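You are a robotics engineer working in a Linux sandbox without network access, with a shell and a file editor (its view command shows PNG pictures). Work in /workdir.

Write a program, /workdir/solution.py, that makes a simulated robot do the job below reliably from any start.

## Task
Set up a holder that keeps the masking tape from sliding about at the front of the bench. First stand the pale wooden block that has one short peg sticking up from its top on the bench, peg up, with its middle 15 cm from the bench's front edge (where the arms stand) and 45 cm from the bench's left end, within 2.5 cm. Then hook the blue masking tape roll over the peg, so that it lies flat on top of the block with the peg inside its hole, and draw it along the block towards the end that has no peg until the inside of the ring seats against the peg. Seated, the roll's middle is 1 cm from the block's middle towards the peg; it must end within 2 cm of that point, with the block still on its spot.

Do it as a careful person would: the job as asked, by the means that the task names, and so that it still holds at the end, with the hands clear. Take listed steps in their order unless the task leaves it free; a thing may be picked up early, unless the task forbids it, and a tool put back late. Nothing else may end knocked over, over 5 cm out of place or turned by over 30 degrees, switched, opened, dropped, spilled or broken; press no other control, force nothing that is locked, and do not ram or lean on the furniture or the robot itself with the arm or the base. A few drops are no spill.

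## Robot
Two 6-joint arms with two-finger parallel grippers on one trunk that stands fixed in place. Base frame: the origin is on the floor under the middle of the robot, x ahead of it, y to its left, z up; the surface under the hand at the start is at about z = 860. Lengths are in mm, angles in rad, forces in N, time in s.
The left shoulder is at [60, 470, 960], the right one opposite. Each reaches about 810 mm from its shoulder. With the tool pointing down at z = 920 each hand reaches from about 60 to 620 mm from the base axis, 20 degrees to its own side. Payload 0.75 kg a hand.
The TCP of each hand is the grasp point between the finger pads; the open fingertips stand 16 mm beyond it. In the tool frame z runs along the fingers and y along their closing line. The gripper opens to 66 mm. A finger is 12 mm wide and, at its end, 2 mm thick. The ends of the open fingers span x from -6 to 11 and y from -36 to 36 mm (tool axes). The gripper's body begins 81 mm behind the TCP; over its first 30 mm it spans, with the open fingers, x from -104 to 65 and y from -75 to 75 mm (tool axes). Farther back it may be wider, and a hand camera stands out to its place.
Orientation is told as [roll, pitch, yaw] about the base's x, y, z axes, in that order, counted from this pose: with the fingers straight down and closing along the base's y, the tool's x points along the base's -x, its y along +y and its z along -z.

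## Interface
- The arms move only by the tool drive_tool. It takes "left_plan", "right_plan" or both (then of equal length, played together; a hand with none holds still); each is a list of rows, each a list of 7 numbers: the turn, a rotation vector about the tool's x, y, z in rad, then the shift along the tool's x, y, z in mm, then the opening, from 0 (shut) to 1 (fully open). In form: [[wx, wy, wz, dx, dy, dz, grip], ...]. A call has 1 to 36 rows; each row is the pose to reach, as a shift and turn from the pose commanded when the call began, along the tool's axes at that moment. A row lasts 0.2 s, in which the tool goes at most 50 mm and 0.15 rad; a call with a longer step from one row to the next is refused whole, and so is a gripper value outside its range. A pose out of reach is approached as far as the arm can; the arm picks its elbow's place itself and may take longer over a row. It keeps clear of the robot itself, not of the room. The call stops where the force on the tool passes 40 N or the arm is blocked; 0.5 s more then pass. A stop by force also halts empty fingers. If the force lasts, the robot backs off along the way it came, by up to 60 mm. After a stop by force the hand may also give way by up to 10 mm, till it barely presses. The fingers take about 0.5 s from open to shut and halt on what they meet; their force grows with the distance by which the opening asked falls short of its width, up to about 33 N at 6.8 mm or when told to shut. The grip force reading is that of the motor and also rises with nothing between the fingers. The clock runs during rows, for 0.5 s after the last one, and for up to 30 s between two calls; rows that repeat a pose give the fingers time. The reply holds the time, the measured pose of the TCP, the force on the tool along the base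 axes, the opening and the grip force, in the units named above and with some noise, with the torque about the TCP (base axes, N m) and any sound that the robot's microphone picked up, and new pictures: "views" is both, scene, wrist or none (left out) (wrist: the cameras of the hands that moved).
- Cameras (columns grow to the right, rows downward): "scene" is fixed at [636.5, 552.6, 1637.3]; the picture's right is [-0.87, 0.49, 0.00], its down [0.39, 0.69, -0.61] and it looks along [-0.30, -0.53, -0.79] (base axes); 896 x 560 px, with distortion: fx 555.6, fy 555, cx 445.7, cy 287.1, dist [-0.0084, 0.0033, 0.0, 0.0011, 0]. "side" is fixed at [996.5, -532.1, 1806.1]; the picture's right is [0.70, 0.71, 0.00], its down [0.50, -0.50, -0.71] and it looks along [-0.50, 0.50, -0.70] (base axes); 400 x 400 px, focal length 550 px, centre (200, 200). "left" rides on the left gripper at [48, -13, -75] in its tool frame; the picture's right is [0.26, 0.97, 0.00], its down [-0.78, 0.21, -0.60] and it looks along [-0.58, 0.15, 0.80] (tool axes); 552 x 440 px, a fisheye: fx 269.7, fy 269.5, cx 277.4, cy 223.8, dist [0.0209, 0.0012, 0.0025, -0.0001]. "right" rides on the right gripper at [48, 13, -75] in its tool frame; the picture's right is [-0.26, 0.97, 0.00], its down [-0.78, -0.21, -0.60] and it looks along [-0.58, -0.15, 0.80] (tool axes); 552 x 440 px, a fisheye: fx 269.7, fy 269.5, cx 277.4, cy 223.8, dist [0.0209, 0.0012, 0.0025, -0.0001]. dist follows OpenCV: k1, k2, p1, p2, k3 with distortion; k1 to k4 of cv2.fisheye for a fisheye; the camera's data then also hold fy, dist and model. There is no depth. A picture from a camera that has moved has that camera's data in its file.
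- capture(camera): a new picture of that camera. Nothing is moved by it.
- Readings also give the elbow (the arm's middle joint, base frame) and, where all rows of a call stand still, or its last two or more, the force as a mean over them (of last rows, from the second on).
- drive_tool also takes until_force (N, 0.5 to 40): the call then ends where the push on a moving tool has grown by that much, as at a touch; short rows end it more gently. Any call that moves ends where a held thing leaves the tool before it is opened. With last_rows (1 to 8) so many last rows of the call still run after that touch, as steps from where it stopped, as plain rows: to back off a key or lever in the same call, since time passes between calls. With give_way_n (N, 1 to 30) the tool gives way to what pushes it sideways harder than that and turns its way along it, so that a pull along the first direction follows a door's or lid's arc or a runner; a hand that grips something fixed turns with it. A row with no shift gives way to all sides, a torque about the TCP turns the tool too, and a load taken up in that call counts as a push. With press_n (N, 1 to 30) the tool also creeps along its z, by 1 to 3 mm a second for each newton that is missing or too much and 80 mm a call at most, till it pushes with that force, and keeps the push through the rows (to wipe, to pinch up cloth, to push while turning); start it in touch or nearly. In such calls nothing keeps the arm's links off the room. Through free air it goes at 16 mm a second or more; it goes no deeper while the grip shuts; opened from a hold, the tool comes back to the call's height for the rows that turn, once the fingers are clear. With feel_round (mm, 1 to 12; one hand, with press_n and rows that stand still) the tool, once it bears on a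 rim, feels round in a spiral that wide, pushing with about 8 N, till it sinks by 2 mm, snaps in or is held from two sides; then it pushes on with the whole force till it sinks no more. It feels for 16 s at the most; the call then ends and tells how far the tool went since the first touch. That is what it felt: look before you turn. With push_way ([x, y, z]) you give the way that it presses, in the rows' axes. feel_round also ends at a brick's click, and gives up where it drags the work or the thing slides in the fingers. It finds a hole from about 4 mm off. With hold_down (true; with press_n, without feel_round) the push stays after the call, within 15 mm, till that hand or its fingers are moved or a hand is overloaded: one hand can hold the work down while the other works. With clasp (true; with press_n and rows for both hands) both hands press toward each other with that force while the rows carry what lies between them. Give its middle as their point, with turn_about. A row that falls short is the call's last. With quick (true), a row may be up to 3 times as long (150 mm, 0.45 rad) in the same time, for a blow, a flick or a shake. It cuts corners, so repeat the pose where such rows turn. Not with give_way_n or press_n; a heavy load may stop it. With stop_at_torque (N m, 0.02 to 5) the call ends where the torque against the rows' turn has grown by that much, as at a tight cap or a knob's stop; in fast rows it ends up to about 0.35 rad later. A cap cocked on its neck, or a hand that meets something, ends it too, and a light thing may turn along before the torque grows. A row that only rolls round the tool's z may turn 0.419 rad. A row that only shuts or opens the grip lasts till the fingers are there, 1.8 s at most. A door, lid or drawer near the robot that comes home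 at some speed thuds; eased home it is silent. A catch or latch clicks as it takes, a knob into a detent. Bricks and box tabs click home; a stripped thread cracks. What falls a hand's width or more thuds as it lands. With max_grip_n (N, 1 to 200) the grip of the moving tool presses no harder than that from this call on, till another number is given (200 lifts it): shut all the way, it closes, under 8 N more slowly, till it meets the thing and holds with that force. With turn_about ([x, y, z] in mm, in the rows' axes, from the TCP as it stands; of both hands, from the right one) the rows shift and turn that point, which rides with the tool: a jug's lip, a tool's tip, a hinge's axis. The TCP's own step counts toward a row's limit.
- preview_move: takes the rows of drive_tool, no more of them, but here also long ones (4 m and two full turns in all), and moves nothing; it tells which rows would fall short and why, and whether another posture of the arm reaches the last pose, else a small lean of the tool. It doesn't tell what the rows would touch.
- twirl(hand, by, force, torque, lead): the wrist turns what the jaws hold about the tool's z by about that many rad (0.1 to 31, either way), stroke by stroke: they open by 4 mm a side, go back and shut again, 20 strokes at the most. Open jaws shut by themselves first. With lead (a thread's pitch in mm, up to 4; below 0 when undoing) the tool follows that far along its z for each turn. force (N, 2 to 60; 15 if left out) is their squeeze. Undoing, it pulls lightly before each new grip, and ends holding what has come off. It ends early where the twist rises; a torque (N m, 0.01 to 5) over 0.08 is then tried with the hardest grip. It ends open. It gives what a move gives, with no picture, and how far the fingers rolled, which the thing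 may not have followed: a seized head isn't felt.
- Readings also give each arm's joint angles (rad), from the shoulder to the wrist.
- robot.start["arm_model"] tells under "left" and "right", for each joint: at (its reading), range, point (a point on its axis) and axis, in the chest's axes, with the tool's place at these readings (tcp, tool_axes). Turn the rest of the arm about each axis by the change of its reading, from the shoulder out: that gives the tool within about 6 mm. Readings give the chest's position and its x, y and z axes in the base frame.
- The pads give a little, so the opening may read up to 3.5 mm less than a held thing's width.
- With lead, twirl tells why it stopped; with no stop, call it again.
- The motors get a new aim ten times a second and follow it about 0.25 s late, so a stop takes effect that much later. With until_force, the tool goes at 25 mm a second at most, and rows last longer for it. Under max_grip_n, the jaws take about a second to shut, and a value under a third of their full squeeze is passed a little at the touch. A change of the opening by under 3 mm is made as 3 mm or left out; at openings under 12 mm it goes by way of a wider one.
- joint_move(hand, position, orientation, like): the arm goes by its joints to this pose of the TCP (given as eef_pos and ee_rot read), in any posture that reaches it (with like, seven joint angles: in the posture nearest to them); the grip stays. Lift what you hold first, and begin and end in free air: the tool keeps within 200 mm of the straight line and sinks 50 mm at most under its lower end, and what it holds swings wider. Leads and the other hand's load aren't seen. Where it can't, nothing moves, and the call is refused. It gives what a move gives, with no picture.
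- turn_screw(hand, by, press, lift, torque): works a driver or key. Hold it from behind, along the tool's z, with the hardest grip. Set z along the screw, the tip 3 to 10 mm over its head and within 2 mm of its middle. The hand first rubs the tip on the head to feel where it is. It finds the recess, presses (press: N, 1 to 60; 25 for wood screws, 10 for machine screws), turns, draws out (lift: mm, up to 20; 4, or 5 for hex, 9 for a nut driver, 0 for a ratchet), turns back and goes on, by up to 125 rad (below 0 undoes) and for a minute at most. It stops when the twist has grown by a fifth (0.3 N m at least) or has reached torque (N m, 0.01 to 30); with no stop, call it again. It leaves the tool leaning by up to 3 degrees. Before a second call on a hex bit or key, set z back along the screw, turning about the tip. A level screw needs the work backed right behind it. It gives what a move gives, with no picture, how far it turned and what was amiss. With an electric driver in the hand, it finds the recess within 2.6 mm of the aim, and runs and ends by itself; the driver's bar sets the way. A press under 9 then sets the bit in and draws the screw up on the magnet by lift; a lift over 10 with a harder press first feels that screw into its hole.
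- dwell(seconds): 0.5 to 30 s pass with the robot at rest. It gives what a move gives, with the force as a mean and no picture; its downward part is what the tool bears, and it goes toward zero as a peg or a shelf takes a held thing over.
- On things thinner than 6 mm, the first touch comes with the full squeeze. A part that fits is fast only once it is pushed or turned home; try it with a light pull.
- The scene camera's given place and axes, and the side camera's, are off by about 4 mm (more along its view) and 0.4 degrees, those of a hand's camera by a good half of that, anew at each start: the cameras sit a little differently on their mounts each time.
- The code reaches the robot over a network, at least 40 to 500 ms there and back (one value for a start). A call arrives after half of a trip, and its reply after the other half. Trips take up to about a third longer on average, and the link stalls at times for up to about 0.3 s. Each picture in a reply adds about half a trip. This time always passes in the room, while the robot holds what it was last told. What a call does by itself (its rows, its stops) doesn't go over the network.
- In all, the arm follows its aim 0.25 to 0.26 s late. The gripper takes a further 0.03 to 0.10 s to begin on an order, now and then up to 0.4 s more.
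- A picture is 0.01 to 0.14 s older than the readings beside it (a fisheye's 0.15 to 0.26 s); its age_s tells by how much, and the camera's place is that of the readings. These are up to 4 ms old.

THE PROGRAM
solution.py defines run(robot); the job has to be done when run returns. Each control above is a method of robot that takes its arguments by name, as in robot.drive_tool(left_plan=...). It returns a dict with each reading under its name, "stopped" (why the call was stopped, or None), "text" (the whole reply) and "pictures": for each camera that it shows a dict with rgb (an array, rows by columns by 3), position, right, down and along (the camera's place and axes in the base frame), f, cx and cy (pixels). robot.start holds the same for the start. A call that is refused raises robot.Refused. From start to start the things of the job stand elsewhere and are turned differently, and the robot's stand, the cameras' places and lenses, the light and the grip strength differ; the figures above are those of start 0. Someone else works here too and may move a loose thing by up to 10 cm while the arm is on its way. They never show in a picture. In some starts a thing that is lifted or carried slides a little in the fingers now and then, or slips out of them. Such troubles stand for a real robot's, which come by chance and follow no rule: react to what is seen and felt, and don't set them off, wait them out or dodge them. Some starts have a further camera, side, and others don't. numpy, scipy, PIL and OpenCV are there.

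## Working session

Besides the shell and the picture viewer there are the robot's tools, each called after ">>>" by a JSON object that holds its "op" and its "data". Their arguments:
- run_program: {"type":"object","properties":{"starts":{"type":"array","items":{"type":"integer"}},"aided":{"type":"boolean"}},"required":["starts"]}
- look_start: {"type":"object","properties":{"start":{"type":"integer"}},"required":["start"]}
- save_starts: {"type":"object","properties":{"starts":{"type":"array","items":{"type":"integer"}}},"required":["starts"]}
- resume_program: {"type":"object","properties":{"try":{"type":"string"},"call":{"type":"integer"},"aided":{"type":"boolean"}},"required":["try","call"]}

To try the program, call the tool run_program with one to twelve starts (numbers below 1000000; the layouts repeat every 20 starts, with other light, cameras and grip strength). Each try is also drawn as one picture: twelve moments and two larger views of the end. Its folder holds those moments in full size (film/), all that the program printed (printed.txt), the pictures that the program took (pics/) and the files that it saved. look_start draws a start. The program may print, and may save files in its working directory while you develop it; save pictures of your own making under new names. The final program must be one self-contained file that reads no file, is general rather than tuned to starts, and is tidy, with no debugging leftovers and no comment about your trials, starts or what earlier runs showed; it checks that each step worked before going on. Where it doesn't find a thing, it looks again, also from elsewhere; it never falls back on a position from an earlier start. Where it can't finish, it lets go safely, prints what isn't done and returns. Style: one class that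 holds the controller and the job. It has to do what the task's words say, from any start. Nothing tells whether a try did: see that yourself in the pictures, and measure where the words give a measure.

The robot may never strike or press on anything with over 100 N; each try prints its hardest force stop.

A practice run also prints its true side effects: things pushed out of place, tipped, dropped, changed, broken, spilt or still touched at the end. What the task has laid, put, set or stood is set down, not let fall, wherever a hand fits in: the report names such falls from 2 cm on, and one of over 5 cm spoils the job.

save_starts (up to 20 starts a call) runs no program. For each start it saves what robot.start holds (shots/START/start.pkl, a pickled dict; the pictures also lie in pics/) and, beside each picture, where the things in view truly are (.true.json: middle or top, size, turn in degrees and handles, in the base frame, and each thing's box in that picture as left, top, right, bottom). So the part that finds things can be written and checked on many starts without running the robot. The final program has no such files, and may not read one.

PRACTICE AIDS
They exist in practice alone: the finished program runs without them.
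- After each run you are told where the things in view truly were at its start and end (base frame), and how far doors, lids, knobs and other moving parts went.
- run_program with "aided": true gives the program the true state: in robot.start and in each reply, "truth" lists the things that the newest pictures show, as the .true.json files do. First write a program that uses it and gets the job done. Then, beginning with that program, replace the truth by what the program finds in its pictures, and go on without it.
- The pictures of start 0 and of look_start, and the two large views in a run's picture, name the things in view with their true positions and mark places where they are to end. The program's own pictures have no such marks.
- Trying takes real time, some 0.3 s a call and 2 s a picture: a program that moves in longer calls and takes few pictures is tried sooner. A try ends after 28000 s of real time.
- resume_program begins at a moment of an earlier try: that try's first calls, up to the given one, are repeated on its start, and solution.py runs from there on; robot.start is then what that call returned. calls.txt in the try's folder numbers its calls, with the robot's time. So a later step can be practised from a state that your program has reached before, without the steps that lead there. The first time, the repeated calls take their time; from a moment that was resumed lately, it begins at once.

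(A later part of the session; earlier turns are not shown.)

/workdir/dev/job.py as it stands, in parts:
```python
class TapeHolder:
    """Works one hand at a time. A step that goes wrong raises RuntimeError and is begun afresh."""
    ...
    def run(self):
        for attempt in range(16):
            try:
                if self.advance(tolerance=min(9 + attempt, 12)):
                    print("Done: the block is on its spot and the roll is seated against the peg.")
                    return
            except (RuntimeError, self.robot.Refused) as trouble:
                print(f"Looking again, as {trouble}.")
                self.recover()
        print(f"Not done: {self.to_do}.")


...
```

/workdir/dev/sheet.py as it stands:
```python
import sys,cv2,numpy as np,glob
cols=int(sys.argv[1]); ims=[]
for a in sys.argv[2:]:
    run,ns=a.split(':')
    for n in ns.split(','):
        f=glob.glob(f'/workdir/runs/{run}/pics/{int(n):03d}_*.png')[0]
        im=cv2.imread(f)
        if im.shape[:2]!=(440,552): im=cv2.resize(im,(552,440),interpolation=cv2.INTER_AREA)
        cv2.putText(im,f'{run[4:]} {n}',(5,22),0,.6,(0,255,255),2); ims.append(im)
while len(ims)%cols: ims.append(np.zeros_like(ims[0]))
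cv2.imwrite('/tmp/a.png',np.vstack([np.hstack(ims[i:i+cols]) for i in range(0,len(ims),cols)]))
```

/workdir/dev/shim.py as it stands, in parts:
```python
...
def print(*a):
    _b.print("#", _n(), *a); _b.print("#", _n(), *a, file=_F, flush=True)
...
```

View /tmp/a.png

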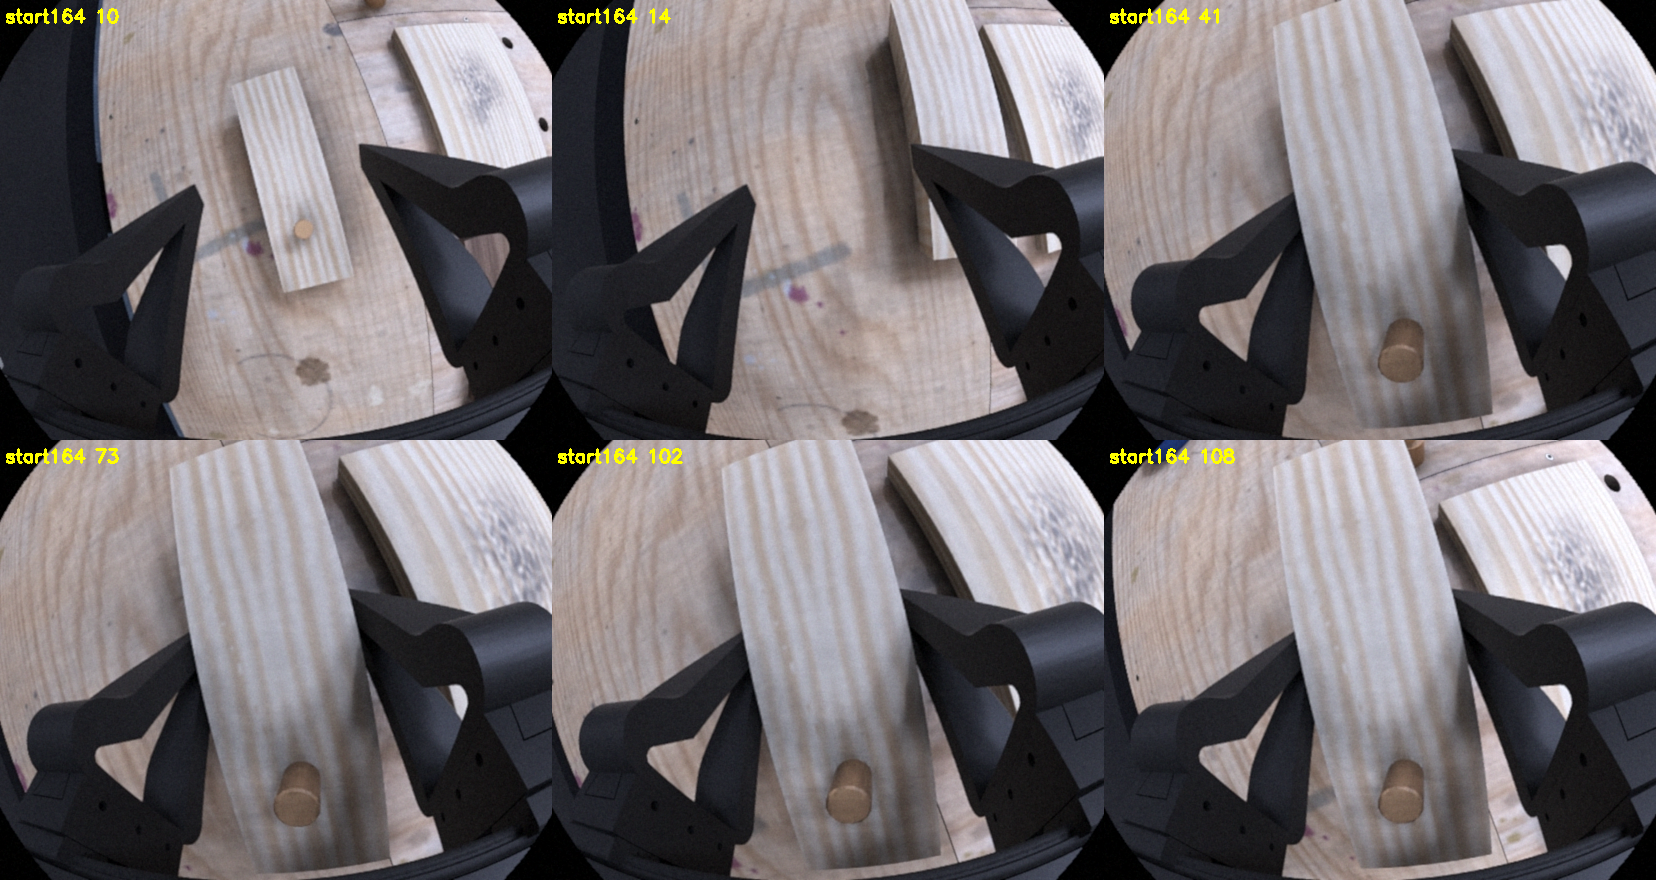

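View /workdir/runs/015_start166/film.png

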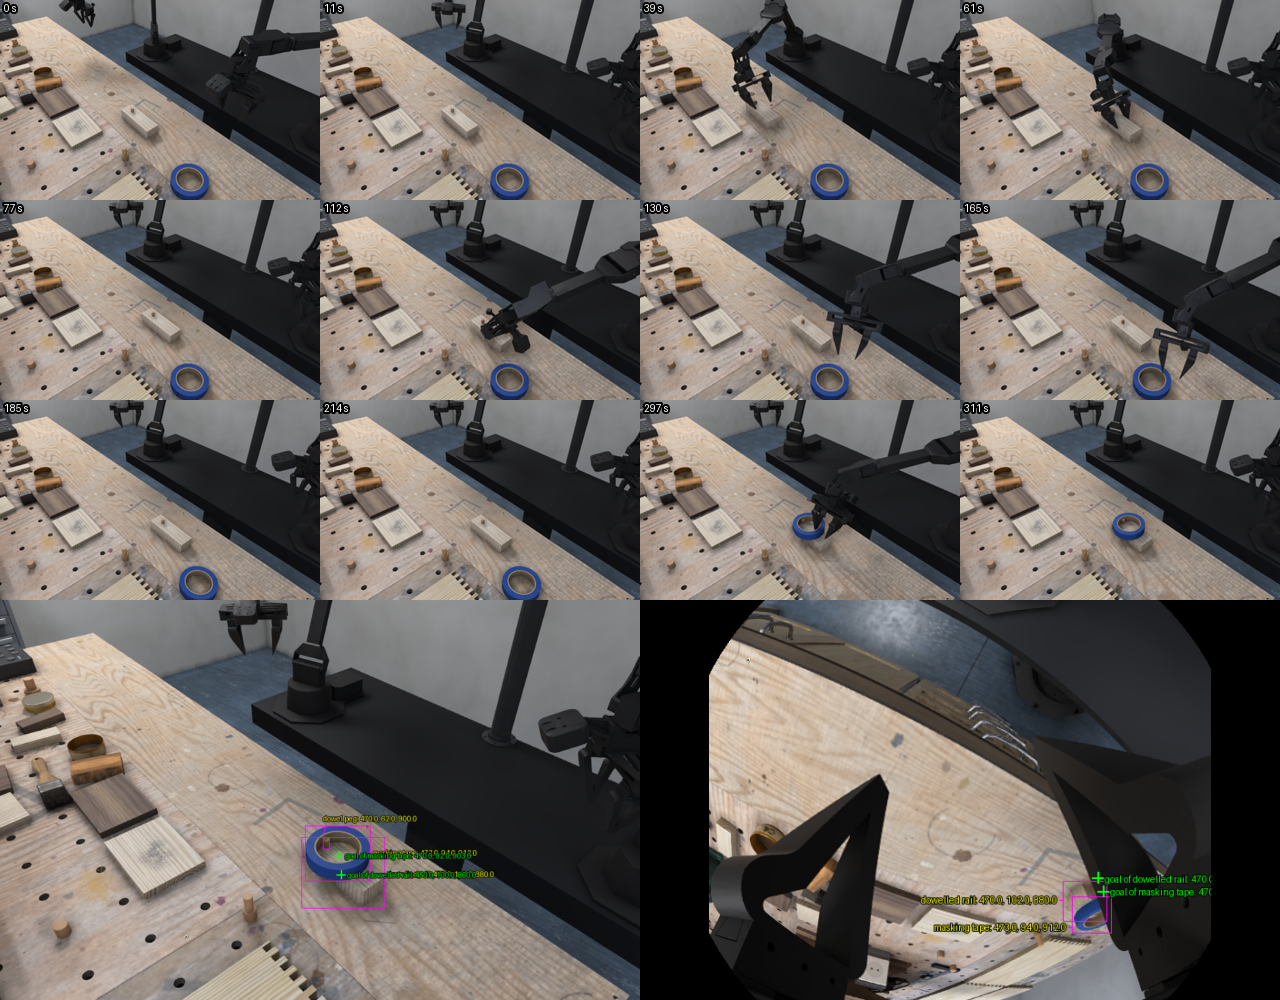

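>>> {"op": "run_program", "data": {"starts": [170,171,172,173,174,175,176,177,178,179]}}

```text
start 170: the program ran to its end; ended at 164 s after 135 calls; force stops 0; side effects: none; picture: runs/016_start170/film.png
truly, at the start (base frame, mm): dowelled rail middle [427.0, -195.0, 880.0], turned -90.0 degrees; front of the bench top [400.0, -500.0, 860.0], turned -90.0 degrees; masking tape middle [384.0, 290.0, 872.0], turned 52.0 degrees; dowel peg middle [427.0, -235.0, 900.0], slid to 0.0 (shut 0.0, open 18.0); pine lid panel middle [546.0, -175.0, 868.0], turned -90.0 degrees; bench dog middle [600.0, 25.0, 886.0], turned -90.0 degrees; walnut panel middle [541.0, -365.0, 868.0], turned -90.0 degrees
truly, at the end (base frame, mm): dowelled rail middle [420.0, 54.0, 880.0], turned -90.0 degrees; front of the bench top [400.0, -500.0, 860.0], turned -90.0 degrees; masking tape middle [421.0, 47.0, 912.0], turned -4.0 degrees; sanding block middle [516.0, -515.0, 875.0], turned -19.0 degrees; walnut panel middle [541.0, -365.0, 868.0], turned -90.0 degrees; oil dish middle [501.0, -620.0, 875.0], turned -82.0 degrees; pine lid panel middle [546.0, -175.0, 868.0], turned -90.0 degrees; oil brush middle [619.0, -560.0, 868.0], turned 85.0 degrees
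truly, parts that move: dowel peg slides from 0 (shut) to 18 (open) mm: 0 at the start, 0 to 0 on the way, 0 at the end
Done: the block is on its spot and the roll is seated against the peg.

start 171: the program ran to its end; ended at 164 s after 146 calls; force stops 0; side effects: none; picture: runs/016_start171/film.png
truly, at the start (base frame, mm): dowelled rail middle [442.0, -188.0, 880.0], turned -90.0 degrees; front of the bench top [350.0, -500.0, 860.0], turned -90.0 degrees; masking tape middle [325.0, 242.0, 872.0], turned 85.0 degrees; dowel peg middle [442.0, -228.0, 900.0], slid to 0.0 (shut 0.0, open 18.0); bench dog middle [550.0, 25.0, 886.0], turned -90.0 degrees; pine lid panel middle [605.0, -115.0, 868.0], turned -90.0 degrees; walnut panel middle [600.0, -305.0, 868.0], turned -90.0 degrees; sanding block middle [575.0, -455.0, 875.0], turned -19.0 degrees
truly, at the end (base frame, mm): dowelled rail middle [370.0, 50.0, 880.0], turned -91.0 degrees; front of the bench top [350.0, -500.0, 860.0], turned -90.0 degrees; masking tape middle [370.0, 42.0, 912.0], turned 43.0 degrees; sanding block middle [575.0, -455.0, 875.0], turned -19.0 degrees; oil dish middle [560.0, -560.0, 875.0], turned -82.0 degrees; walnut panel middle [600.0, -305.0, 868.0], turned -90.0 degrees
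truly, parts that move: dowel peg slides from 0 (shut) to 18 (open) mm: 0 at the start, 0 to 0 on the way, 0 at the end; top drawer unit drawer slides from 0 (shut) to 445 (open) mm: 0 at the start, 0 to 0 on the way, 0 at the end; second drawer unit drawer slides from 0 (shut) to 445 (open) mm: 0 at the start, 0 to 0 on the way, 0 at the end
Done: the block is on its spot and the roll is seated against the peg.

start 172: the program ran to its end; ended at 184 s after 133 calls; force stops 0; side effects: none; picture: runs/016_start172/film.png
truly, at the start (base frame, mm): dowelled rail middle [352.0, -144.0, 880.0], turned -90.0 degrees; front of the bench top [450.0, -500.0, 860.0], turned -90.0 degrees; masking tape middle [436.0, 283.0, 872.0], turned 168.0 degrees; dowel peg middle [352.0, -184.0, 900.0], slid to 0.0 (shut 0.0, open 18.0); pine lid panel middle [593.0, -175.0, 868.0], turned -90.0 degrees; bench dog middle [650.0, 25.0, 886.0], turned -90.0 degrees
truly, at the end (base frame, mm): dowelled rail middle [469.0, 46.0, 880.0], turned -89.0 degrees; front of the bench top [450.0, -500.0, 860.0], turned -90.0 degrees; masking tape middle [463.0, 38.0, 912.0], turned 108.0 degrees; sanding block middle [563.0, -515.0, 875.0], turned -19.0 degrees; walnut panel middle [588.0, -365.0, 868.0], turned -90.0 degrees; oil dish middle [548.0, -620.0, 875.0], turned -82.0 degrees
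truly, parts that move: dowel peg slides from 0 (shut) to 18 (open) mm: 0 at the start, 0 to 0 on the way, 0 at the end; top drawer unit drawer slides from 0 (shut) to 445 (open) mm: 0 at the start, 0 to 0 on the way, 0 at the end; second drawer unit drawer slides from 0 (shut) to 445 (open) mm: 0 at the start, 0 to 0 on the way, 0 at the end
Done: the block is on its spot and the roll is seated against the peg.

start 173: the program ran to its end; ended at 220 s after 167 calls; force stops 0; side effects: none; picture: runs/016_start173/film.png
truly, at the start (base frame, mm): dowelled rail middle [413.0, 17.0, 880.0], turned -90.0 degrees; front of the bench top [450.0, -500.0, 860.0], turned -90.0 degrees; masking tape middle [511.0, 329.0, 872.0], turned -174.0 degrees; dowel peg middle [413.0, -23.0, 900.0], slid to 0.0 (shut 0.0, open 18.0); bench dog middle [650.0, 25.0, 886.0], turned -90.0 degrees
truly, at the end (base frame, mm): dowelled rail middle [473.0, 48.0, 880.0], turned -90.0 degrees; front of the bench top [450.0, -500.0, 860.0], turned -90.0 degrees; masking tape middle [472.0, 41.0, 912.0], turned 150.0 degrees
truly, parts that move: dowel peg slides from 0 (shut) to 18 (open) mm: 0 at the start, 0 to 0 on the way, 0 at the end; top drawer unit drawer slides from 0 (shut) to 445 (open) mm: 0 at the start, 0 to 0 on the way, 0 at the end
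Looking again, as the block has been moved.
Looking again, as the roll slipped out of the fingers.
Done: the block is on its spot and the roll is seated against the peg.

start 174: the program ran to its end; ended at 190 s after 144 calls; force stops 0; side effects: none; picture: runs/016_start174/film.png
truly, at the start (base frame, mm): dowelled rail middle [368.0, -156.0, 880.0], turned -90.0 degrees; front of the bench top [400.0, -500.0, 860.0], turned -90.0 degrees; masking tape middle [436.0, 287.0, 872.0], turned 22.0 degrees; dowel peg middle [368.0, -196.0, 900.0], slid to 0.0 (shut 0.0, open 18.0); pine lid panel middle [543.0, -175.0, 868.0], turned -90.0 degrees; bench dog middle [600.0, 25.0, 886.0], turned -90.0 degrees; walnut panel middle [538.0, -365.0, 868.0], turned -90.0 degrees
truly, at the end (base frame, mm): dowelled rail middle [423.0, 47.0, 880.0], turned -91.0 degrees; front of the bench top [400.0, -500.0, 860.0], turned -90.0 degrees; masking tape middle [421.0, 39.0, 912.0], turned -39.0 degrees; sanding block middle [513.0, -515.0, 875.0], turned -19.0 degrees; walnut panel middle [538.0, -365.0, 868.0], turned -90.0 degrees; oil dish middle [498.0, -620.0, 875.0], turned -82.0 degrees; pine lid panel middle [543.0, -175.0, 868.0], turned -90.0 degrees; oil brush middle [616.0, -560.0, 868.0], turned 85.0 degrees
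truly, parts that move: dowel peg slides from 0 (shut) to 18 (open) mm: 0 at the start, 0 to 0 on the way, 0 at the end; top drawer unit drawer slides from 0 (shut) to 445 (open) mm: 0 at the start, 0 to 0 on the way, 0 at the end
Looking again, as the block has been moved.
Done: the block is on its spot and the roll is seated against the peg.

start 175: the program ran to its end; ended at 193 s after 133 calls; force stops 0; side effects: none; picture: runs/016_start175/film.png
truly, at the start (base frame, mm): dowelled rail middle [305.0, -252.0, 880.0], turned -90.0 degrees; front of the bench top [400.0, -500.0, 860.0], turned -90.0 degrees; masking tape middle [432.0, 208.0, 872.0], turned -98.0 degrees; dowel peg middle [305.0, -292.0, 900.0], slid to 0.0 (shut 0.0, open 18.0); pine lid panel middle [552.0, -175.0, 868.0], turned -90.0 degrees; walnut panel middle [547.0, -365.0, 868.0], turned -90.0 degrees; bench dog middle [600.0, 25.0, 886.0], turned -90.0 degrees; sanding block middle [522.0, -515.0, 875.0], turned -19.0 degrees
truly, at the end (base frame, mm): dowelled rail middle [422.0, 47.0, 880.0], turned -90.0 degrees; front of the bench top [400.0, -500.0, 860.0], turned -90.0 degrees; masking tape middle [425.0, 39.0, 912.0], turned -141.0 degrees; sanding block middle [522.0, -515.0, 875.0], turned -19.0 degrees; walnut panel middle [547.0, -365.0, 868.0], turned -90.0 degrees; oil dish middle [507.0, -620.0, 875.0], turned -82.0 degrees; pine lid panel middle [552.0, -175.0, 868.0], turned -90.0 degrees
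truly, parts that move: dowel peg slides from 0 (shut) to 18 (open) mm: 0 at the start, 0 to 0 on the way, 0 at the end
Done: the block is on its spot and the roll is seated against the peg.

start 176: the program ran to its end; ended at 414 s after 267 calls; force stops 0; side effects: none; picture: runs/016_start176/film.png
truly, at the start (base frame, mm): dowelled rail middle [394.0, -132.0, 880.0], turned -90.0 degrees; front of the bench top [450.0, -500.0, 860.0], turned -90.0 degrees; masking tape middle [469.0, 259.0, 872.0], turned 172.0 degrees; dowel peg middle [394.0, -172.0, 900.0], slid to 0.0 (shut 0.0, open 18.0); pine lid panel middle [610.0, -175.0, 868.0], turned -90.0 degrees; bench dog middle [650.0, 25.0, 886.0], turned -90.0 degrees; walnut panel middle [605.0, -365.0, 868.0], turned -90.0 degrees
truly, at the end (base frame, mm): dowelled rail middle [474.0, 49.0, 880.0], turned -88.0 degrees; front of the bench top [450.0, -500.0, 860.0], turned -90.0 degrees; masking tape middle [473.0, 41.0, 912.0], turned 159.0 degrees; sanding block middle [580.0, -515.0, 875.0], turned -19.0 degrees; walnut panel middle [605.0, -365.0, 868.0], turned -90.0 degrees; oil dish middle [565.0, -620.0, 875.0], turned -82.0 degrees
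truly, parts that move: dowel peg slides from 0 (shut) to 18 (open) mm: 0 at the start, 0 to 0 on the way, 0 at the end; top drawer unit drawer slides from 0 (shut) to 445 (open) mm: 0 at the start, 0 to 0 on the way, 0 at the end; second drawer unit drawer slides from 0 (shut) to 445 (open) mm: 0 at the start, 0 to 0 on the way, 0 at the end
Looking again, as the block has been moved.
Looking again, as the block slipped out of the fingers.
Looking again, as the block slipped out of the fingers.
Looking again, as the roll is not where it should be in the fingers.
While clearing the hand away: the roll slipped out of the fingers.
Done: the block is on its spot and the roll is seated against the peg.

start 177: the program ran to its end; ended at 268 s after 189 calls; force stops 0; side effects: none; picture: runs/016_start177/film.png
truly, at the start (base frame, mm): dowelled rail middle [460.0, -125.0, 880.0], turned -90.0 degrees; front of the bench top [450.0, -500.0, 860.0], turned -90.0 degrees; masking tape middle [512.0, 277.0, 872.0], turned 126.0 degrees; dowel peg middle [460.0, -165.0, 900.0], slid to 0.0 (shut 0.0, open 18.0); pine lid panel middle [591.0, -175.0, 868.0], turned -90.0 degrees; walnut panel middle [586.0, -365.0, 868.0], turned -90.0 degrees; bench dog middle [650.0, 25.0, 886.0], turned -90.0 degrees
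truly, at the end (base frame, mm): dowelled rail middle [470.0, 38.0, 880.0], turned -89.0 degrees; front of the bench top [450.0, -500.0, 860.0], turned -90.0 degrees; masking tape middle [463.0, 30.0, 912.0], turned 81.0 degrees; sanding block middle [561.0, -515.0, 875.0], turned -19.0 degrees; walnut panel middle [586.0, -365.0, 868.0], turned -90.0 degrees; oil dish middle [546.0, -620.0, 875.0], turned -82.0 degrees
truly, parts that move: dowel peg slides from 0 (shut) to 18 (open) mm: 0 at the start, 0 to 0 on the way, 0 at the end; top drawer unit drawer slides from 0 (shut) to 445 (open) mm: 0 at the start, 0 to 0 on the way, 0 at the end; second drawer unit drawer slides from 0 (shut) to 445 (open) mm: 0 at the start, 0 to 0 on the way, 0 at the end
Looking again, as the block has been moved.
Looking again, as the block slipped out of the fingers.
Looking again, as the roll slipped out of the fingers.
Done: the block is on its spot and the roll is seated against the peg.

start 178: the program ran to its end; ended at 150 s after 133 calls; force stops 0; side effects: none; picture: runs/016_start178/film.png
truly, at the start (base frame, mm): dowelled rail middle [391.0, -58.0, 880.0], turned -90.0 degrees; front of the bench top [400.0, -500.0, 860.0], turned -90.0 degrees; masking tape middle [406.0, 239.0, 872.0], turned -6.0 degrees; dowel peg middle [391.0, -98.0, 900.0], slid to 0.0 (shut 0.0, open 18.0); bench dog middle [600.0, 25.0, 886.0], turned -90.0 degrees; pine lid panel middle [655.0, -103.0, 868.0], turned -90.0 degrees
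truly, at the end (base frame, mm): dowelled rail middle [417.0, 46.0, 880.0], turned -91.0 degrees; front of the bench top [400.0, -500.0, 860.0], turned -90.0 degrees; masking tape middle [417.0, 38.0, 912.0], turned -51.0 degrees; sanding block middle [625.0, -443.0, 875.0], turned -19.0 degrees; oil dish middle [610.0, -558.0, 875.0], turned -82.0 degrees
truly, parts that move: dowel peg slides from 0 (shut) to 18 (open) mm: 0 at the start, 0 to 0 on the way, 0 at the end; top drawer unit drawer slides from 0 (shut) to 445 (open) mm: 0 at the start, 0 to 0 on the way, 0 at the end; second drawer unit drawer slides from 0 (shut) to 445 (open) mm: 0 at the start, 0 to 0 on the way, 0 at the end
Done: the block is on its spot and the roll is seated against the peg.

start 179: the program ran to its end; ended at 167 s after 135 calls; force stops 0; side effects: none; picture: runs/016_start179/film.png
truly, at the start (base frame, mm): dowelled rail middle [414.0, -151.0, 880.0], turned -90.0 degrees; front of the bench top [400.0, -550.0, 860.0], turned -90.0 degrees; masking tape middle [479.0, 165.0, 872.0], turned 5.0 degrees; dowel peg middle [414.0, -191.0, 900.0], slid to 0.0 (shut 0.0, open 18.0); bench dog middle [600.0, -25.0, 886.0], turned -90.0 degrees; pine lid panel middle [655.0, -157.0, 868.0], turned -90.0 degrees; walnut panel middle [650.0, -357.0, 868.0], turned -90.0 degrees
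truly, at the end (base frame, mm): dowelled rail middle [422.0, -2.0, 880.0], turned -90.0 degrees; front of the bench top [400.0, -550.0, 860.0], turned -90.0 degrees; masking tape middle [420.0, -9.0, 912.0], turned -50.0 degrees; sanding block middle [625.0, -497.0, 875.0], turned -19.0 degrees; dowel peg middle [422.0, -42.0, 900.0], slid to 0.0 (shut 0.0, open 18.0); walnut panel middle [650.0, -357.0, 868.0], turned -90.0 degrees
truly, parts that move: dowel peg slides from 0 (shut) to 18 (open) mm: 0 at the start, 0 to 0 on the way, 0 at the end; top drawer unit drawer slides from 0 (shut) to 445 (open) mm: 0 at the start, 0 to 0 on the way, 0 at the end
Done: the block is on its spot and the roll is seated against the peg.
```

```bash
cd /workdir; ls runs/016_start176/pics/*.png | xargs -n1 basename | tr '\n' ' '; cat runs/016_start176/printed.txt; grep -v -E "drive_tool$|dwell$|capture$" runs/016_start176/calls.txt | head
```

```text
000_left.png 000_right.png 000_scene.png 000_side.png 003_scene.png 004_scene.png 005_side.png 006_scene.png 010_right.png 015_right.png 022_scene.png 023_scene.png 028_right.png 032_right.png 042_right.png 047_right.png 055_scene.png 056_scene.png 061_right.png 066_right.png 076_right.png 081_right.png 089_scene.png 090_scene.png 095_right.png 100_right.png 109_right.png 113_right.png 118_right.png 129_right.png 135_scene.png 136_scene.png 139_left.png 143_left.png 152_left.png 157_left.png 162_left.png 177_left.png 183_scene.png 184_scene.png 188_left.png 193_left.png 201_left.png 206_left.png 210_scene.png 211_scene.png 215_left.png 218_left.png 227_left.png 231_left.png 236_left.png 238_left.png 243_left.png 258_left.png 265_scene.png 268_left.png 272_left.png 280_left.png 283_left.png 286_left.png 289_left.png 292_left.png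 302_left.png 304_scene.png Looking again, as the block has been moved.
Looking again, as the block slipped out of the fingers.
Looking again, as the block slipped out of the fingers.
Looking again, as the roll is not where it should be in the fingers.
While clearing the hand away: the roll slipped out of the fingers.
Done: the block is on its spot and the roll is seated against the peg.
```

View /workdir/runs/016_start176/film.png

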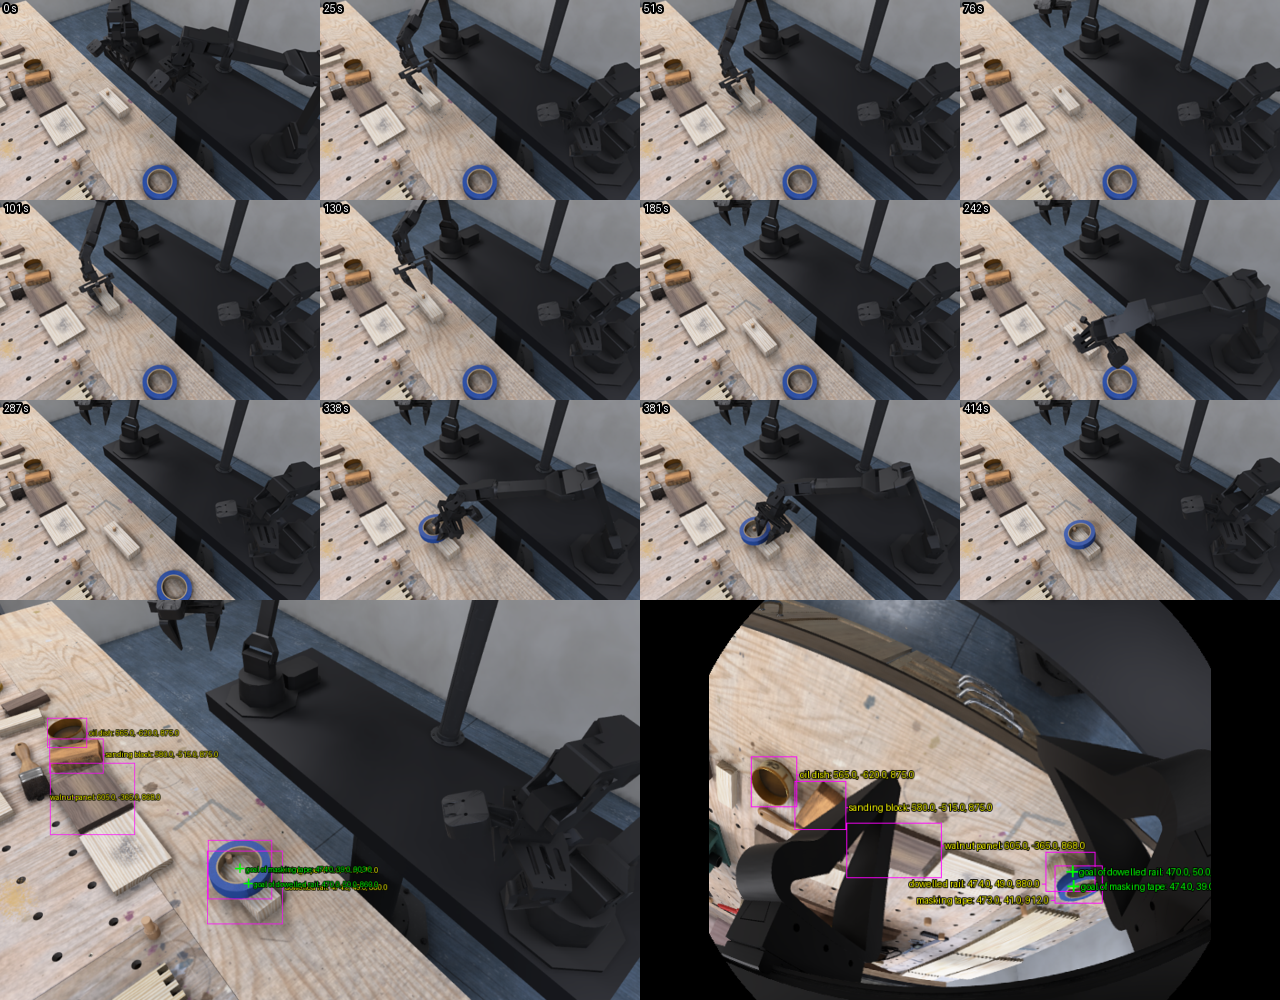

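```bash
cd /workdir; python dev/sheet.py 3 016_start176:201,206,227,113,118,129,42,47,81
```

```text
(no output)
```

View /tmp/a.png

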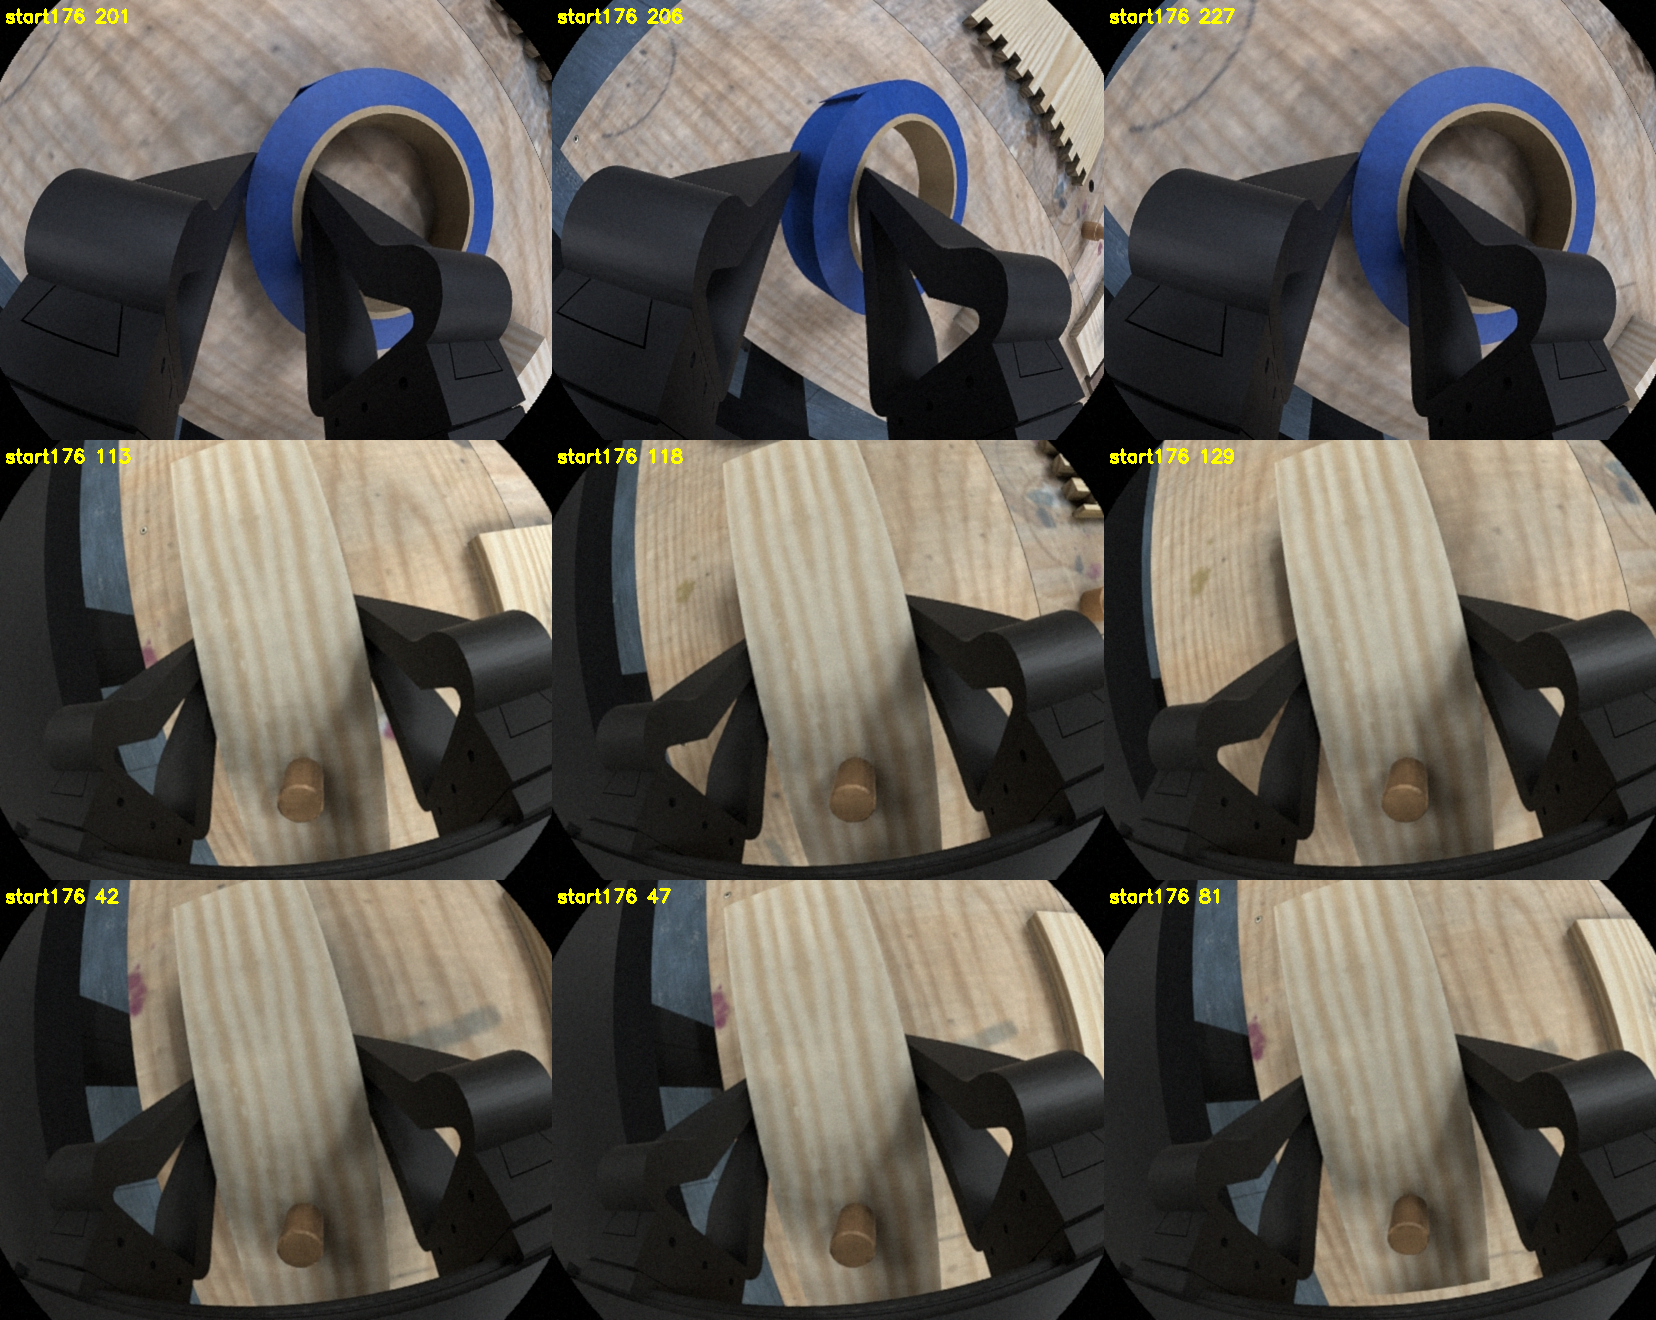

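```bash
cd /workdir; cp solution.py dev/old/solution_015.py; for d in runs/015_* runs/016_*; do ls $d/pics/000_side.png >/dev/null 2>&1 || echo "no side $d"; done
sed -i 's/for attempt in range(16):/for attempt in range(24):/' dev/job.py
cat > dev/noside.py <<'E'

# ---- dev: no side camera; the first look for each thing fails with the fixed camera ----
_init = TapeHolder.__init__
def __init(self, robot):
    _init(self, robot); self.fixed_cameras = ["scene"]; self._blind = {"roll", "block"}
TapeHolder.__init__ = __init
_locate = TapeHolder.locate
def __locate(self, thing, roll=None):
    if thing in self._blind:
        self._blind.discard(thing); keep, self.fixed_cameras = self.fixed_cameras, []
        try:
            out = _locate(self, thing, roll); print("hand search", thing, None if out is None else np.round(out, 2)); return out
        finally: self.fixed_cameras = keep
    return _locate(self, thing, roll)
TapeHolder.locate = __locate
E
cat dev/vision.py dev/job.py dev/shim.py dev/noside.py > solution.py; python -B -c "import ast;ast.parse(open('solution.py').read())"
```

```text
(no output)
```

>>> {"op": "run_program", "data": {"starts": [26,36,20,25,31,33], "aided": true}}

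```text
start 26: the program ran to its end; ended at 238 s after 185 calls; force stops 0; side effects: none; picture: runs/017_start26/film.png
truly, at the start (base frame, mm): dowelled rail middle [516.0, -23.0, 880.0], turned -90.0 degrees; front of the bench top [450.0, -450.0, 860.0], turned -90.0 degrees; masking tape middle [560.0, 279.0, 872.0], turned 95.0 degrees; oil dish middle [660.0, -603.0, 875.0], turned -82.0 degrees; dowel peg middle [516.0, -63.0, 900.0], slid to 0.0 (shut 0.0, open 18.0); sanding block middle [675.0, -498.0, 875.0], turned -19.0 degrees; pegged walnut rail middle [702.0, -828.0, 871.0], turned 7.0 degrees; pegged pine rail middle [742.0, -733.0, 871.0], turned -6.0 degrees; wax tin lid middle [670.0, -940.0, 883.0], turned -80.0 degrees; bench dog middle [650.0, 75.0, 886.0], turned -90.0 degrees; wax tin middle [670.0, -940.0, 872.0], turned -80.0 degrees
truly, at the end (base frame, mm): dowelled rail middle [468.0, 130.0, 880.0], turned -89.0 degrees; front of the bench top [450.0, -450.0, 860.0], turned -90.0 degrees; masking tape middle [471.0, 122.0, 912.0], turned 46.0 degrees; dowel peg middle [469.0, 90.0, 900.0], slid to 0.0 (shut 0.0, open 18.0)
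truly, parts that move: dowel peg slides from 0 (shut) to 18 (open) mm: 0 at the start, 0 to 0 on the way, 0 at the end; top drawer unit drawer slides from 0 (shut) to 445 (open) mm: 0 at the start, 0 to 0 on the way, 0 at the end
# 6 hand search roll [563.35 296.3  853.68   0.     0.     0.  ]
# 21 hand search block [512.41 -29.62 858.63  -1.69   0.     0.  ]
< holder play 21.4 way 21.7
< holder play -0.0 way 0.1
# 185 Done: the block is on its spot and the roll is seated against the peg.
calls 185 time 237.5

start 36: the program ran to its end; ended at 240 s after 167 calls; force stops 0; side effects: none; picture: runs/017_start36/film.png
truly, at the start (base frame, mm): dowelled rail middle [394.0, -132.0, 880.0], turned -90.0 degrees; front of the bench top [450.0, -500.0, 860.0], turned -90.0 degrees; masking tape middle [469.0, 259.0, 872.0], turned 172.0 degrees; dowel peg middle [394.0, -172.0, 900.0], slid to 0.0 (shut 0.0, open 18.0); pine lid panel middle [610.0, -175.0, 868.0], turned -90.0 degrees
truly, at the end (base frame, mm): dowelled rail middle [478.0, 34.0, 880.0], turned -91.0 degrees; front of the bench top [450.0, -500.0, 860.0], turned -90.0 degrees; masking tape middle [477.0, 27.0, 912.0], turned 117.0 degrees; sanding block middle [580.0, -515.0, 875.0], turned -19.0 degrees; walnut panel middle [605.0, -365.0, 868.0], turned -90.0 degrees; oil dish middle [565.0, -620.0, 875.0], turned -82.0 degrees
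truly, parts that move: dowel peg slides from 0 (shut) to 18 (open) mm: 0 at the start, 0 to 0 on the way, 0 at the end; top drawer unit drawer slides from 0 (shut) to 445 (open) mm: 0 at the start, 0 to 0 on the way, 0 at the end; second drawer unit drawer slides from 0 (shut) to 445 (open) mm: 0 at the start, 0 to 0 on the way, 0 at the end
# 6 hand search roll [467.64 258.1  851.23  -0.     0.     0.  ]
# 11 hand search block [ 390.68 -133.38  852.79   -1.55    0.      0.  ]
  # 31 STOPPED stopped in row 5 (right hand): the held thing left the tool; the commanded pose is now the measured one
# 31 Looking again, as the block slipped out of the fingers.
< holder play 23.2 way 23.3
< holder play -0.3 way -0.3
# 167 Done: the block is on its spot and the roll is seated against the peg.
calls 167 time 239.1

start 20: the program ran to its end; ended at 235 s after 203 calls; force stops 0; side effects: none; picture: runs/017_start20/film.png
truly, at the start (base frame, mm): dowelled rail middle [456.0, -132.0, 880.0], turned -90.0 degrees; front of the bench top [450.0, -450.0, 860.0], turned -90.0 degrees; masking tape middle [570.0, 314.0, 872.0], turned -14.0 degrees; bench dog middle [650.0, 75.0, 886.0], turned -90.0 degrees; oil dish middle [701.0, -580.0, 875.0], turned -82.0 degrees; dowel peg middle [456.0, -172.0, 900.0], slid to 0.0 (shut 0.0, open 18.0); wax tin lid middle [670.0, -940.0, 883.0], turned -80.0 degrees; wax tin middle [670.0, -940.0, 872.0], turned -80.0 degrees; pegged walnut rail middle [743.0, -785.0, 871.0], turned 7.0 degrees
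truly, at the end (base frame, mm): dowelled rail middle [474.0, 80.0, 880.0], turned -90.0 degrees; front of the bench top [450.0, -450.0, 860.0], turned -90.0 degrees; masking tape middle [476.0, 73.0, 912.0], turned -63.0 degrees
truly, parts that move: dowel peg slides from 0 (shut) to 18 (open) mm: 0 at the start, 0 to 0 on the way, 0 at the end; top drawer unit drawer slides from 0 (shut) to 445 (open) mm: 0 at the start, 0 to 0 on the way, 0 at the end; second drawer unit drawer slides from 0 (shut) to 445 (open) mm: 0 at the start, 0 to 0 on the way, 0 at the end
# 6 hand search roll [565.83 301.37 854.48   0.     0.     0.  ]
# 14 hand search block [ 455.63 -134.63  855.68   -1.63    0.      0.  ]
  # 111 STOPPED stopped in row 6 (left hand): the held thing left the tool; the commanded pose is now the measured one
# 111 Looking again, as the roll slipped out of the fingers.
< holder play 20.8 way 21.1
< holder play -1.0 way -0.9
# 203 Done: the block is on its spot and the roll is seated against the peg.
calls 203 time 234.9

start 25: the program ran to its end; ended at 230 s after 193 calls; force stops 0; side effects: none; picture: runs/017_start25/film.png
truly, at the start (base frame, mm): dowelled rail middle [389.0, -258.0, 880.0], turned -90.0 degrees; front of the bench top [450.0, -550.0, 860.0], turned -90.0 degrees; masking tape middle [403.0, 226.0, 872.0], turned -117.0 degrees; dowel peg middle [389.0, -298.0, 900.0], slid to 0.0 (shut 0.0, open 18.0); bench dog middle [650.0, -25.0, 886.0], turned -90.0 degrees
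truly, at the end (base frame, mm): dowelled rail middle [465.0, -13.0, 880.0], turned -90.0 degrees; front of the bench top [450.0, -550.0, 860.0], turned -90.0 degrees; masking tape middle [459.0, -20.0, 912.0], turned -169.0 degrees
truly, parts that move: dowel peg slides from 0 (shut) to 18 (open) mm: 0 at the start, 0 to 0 on the way, 0 at the end; top drawer unit drawer slides from 0 (shut) to 445 (open) mm: 0 at the start, 0 to 0 on the way, 0 at the end; second drawer unit drawer slides from 0 (shut) to 445 (open) mm: 0 at the start, 0 to 0 on the way, 0 at the end
# 6 hand search roll [395.92 220.27 853.97  -0.     0.     0.  ]
# 15 hand search block [ 384.94 -264.58  859.23   -1.65    0.      0.  ]
< holder play 18.9 way 19.4
< holder play -0.4 way 0.1
# 193 Done: the block is on its spot and the roll is seated against the peg.
calls 193 time 229.6

start 31: the program ran to its end; ended at 204 s after 187 calls; force stops 0; side effects: none; picture: runs/017_start31/film.png
truly, at the start (base frame, mm): dowelled rail middle [442.0, -188.0, 880.0], turned -90.0 degrees; front of the bench top [350.0, -500.0, 860.0], turned -90.0 degrees; masking tape middle [325.0, 242.0, 872.0], turned 85.0 degrees; dowel peg middle [442.0, -228.0, 900.0], slid to 0.0 (shut 0.0, open 18.0); bench dog middle [550.0, 25.0, 886.0], turned -90.0 degrees; pine lid panel middle [605.0, -115.0, 868.0], turned -90.0 degrees; walnut panel middle [600.0, -305.0, 868.0], turned -90.0 degrees
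truly, at the end (base frame, mm): dowelled rail middle [371.0, 57.0, 880.0], turned -90.0 degrees; front of the bench top [350.0, -500.0, 860.0], turned -90.0 degrees; masking tape middle [369.0, 49.0, 912.0], turned 23.0 degrees; sanding block middle [575.0, -455.0, 875.0], turned -19.0 degrees; oil dish middle [560.0, -560.0, 875.0], turned -82.0 degrees; walnut panel middle [600.0, -305.0, 868.0], turned -90.0 degrees; dowel peg middle [371.0, 17.0, 900.0], slid to 0.0 (shut 0.0, open 18.0)
truly, parts that move: dowel peg slides from 0 (shut) to 18 (open) mm: 0 at the start, 0 to 0 on the way, 0 at the end
# 6 hand search roll [318.26 249.65 851.89  -0.     0.     0.  ]
# 18 hand search block [ 427.36 -186.92  859.13   -1.62    0.      0.  ]
< holder play 24.4 way 24.5
< holder play -0.1 way -0.0
# 187 Done: the block is on its spot and the roll is seated against the peg.
calls 187 time 204.4

start 33: the program ran to its end; ended at 182 s after 158 calls; force stops 0; side effects: none; picture: runs/017_start33/film.png
truly, at the start (base frame, mm): dowelled rail middle [413.0, 17.0, 880.0], turned -90.0 degrees; front of the bench top [450.0, -500.0, 860.0], turned -90.0 degrees; masking tape middle [511.0, 329.0, 872.0], turned -174.0 degrees; dowel peg middle [413.0, -23.0, 900.0], slid to 0.0 (shut 0.0, open 18.0); bench dog middle [650.0, 25.0, 886.0], turned -90.0 degrees
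truly, at the end (base frame, mm): dowelled rail middle [472.0, 52.0, 880.0], turned -89.0 degrees; front of the bench top [450.0, -500.0, 860.0], turned -90.0 degrees; masking tape middle [468.0, 45.0, 912.0], turned 133.0 degrees
truly, parts that move: dowel peg slides from 0 (shut) to 18 (open) mm: 0 at the start, 0 to 0 on the way, 0 at the end
# 6 hand search roll [513.46 335.04 856.05  -0.     0.     0.  ]
# 21 hand search block [385.58   9.35 873.92  -1.52   0.     0.  ]
# 27 Looking again, as the block has been moved.
< holder play 22.9 way 22.9
< holder play 0.1 way 0.3
# 158 Done: the block is on its spot and the roll is seated against the peg.
calls 158 time 181.4
```

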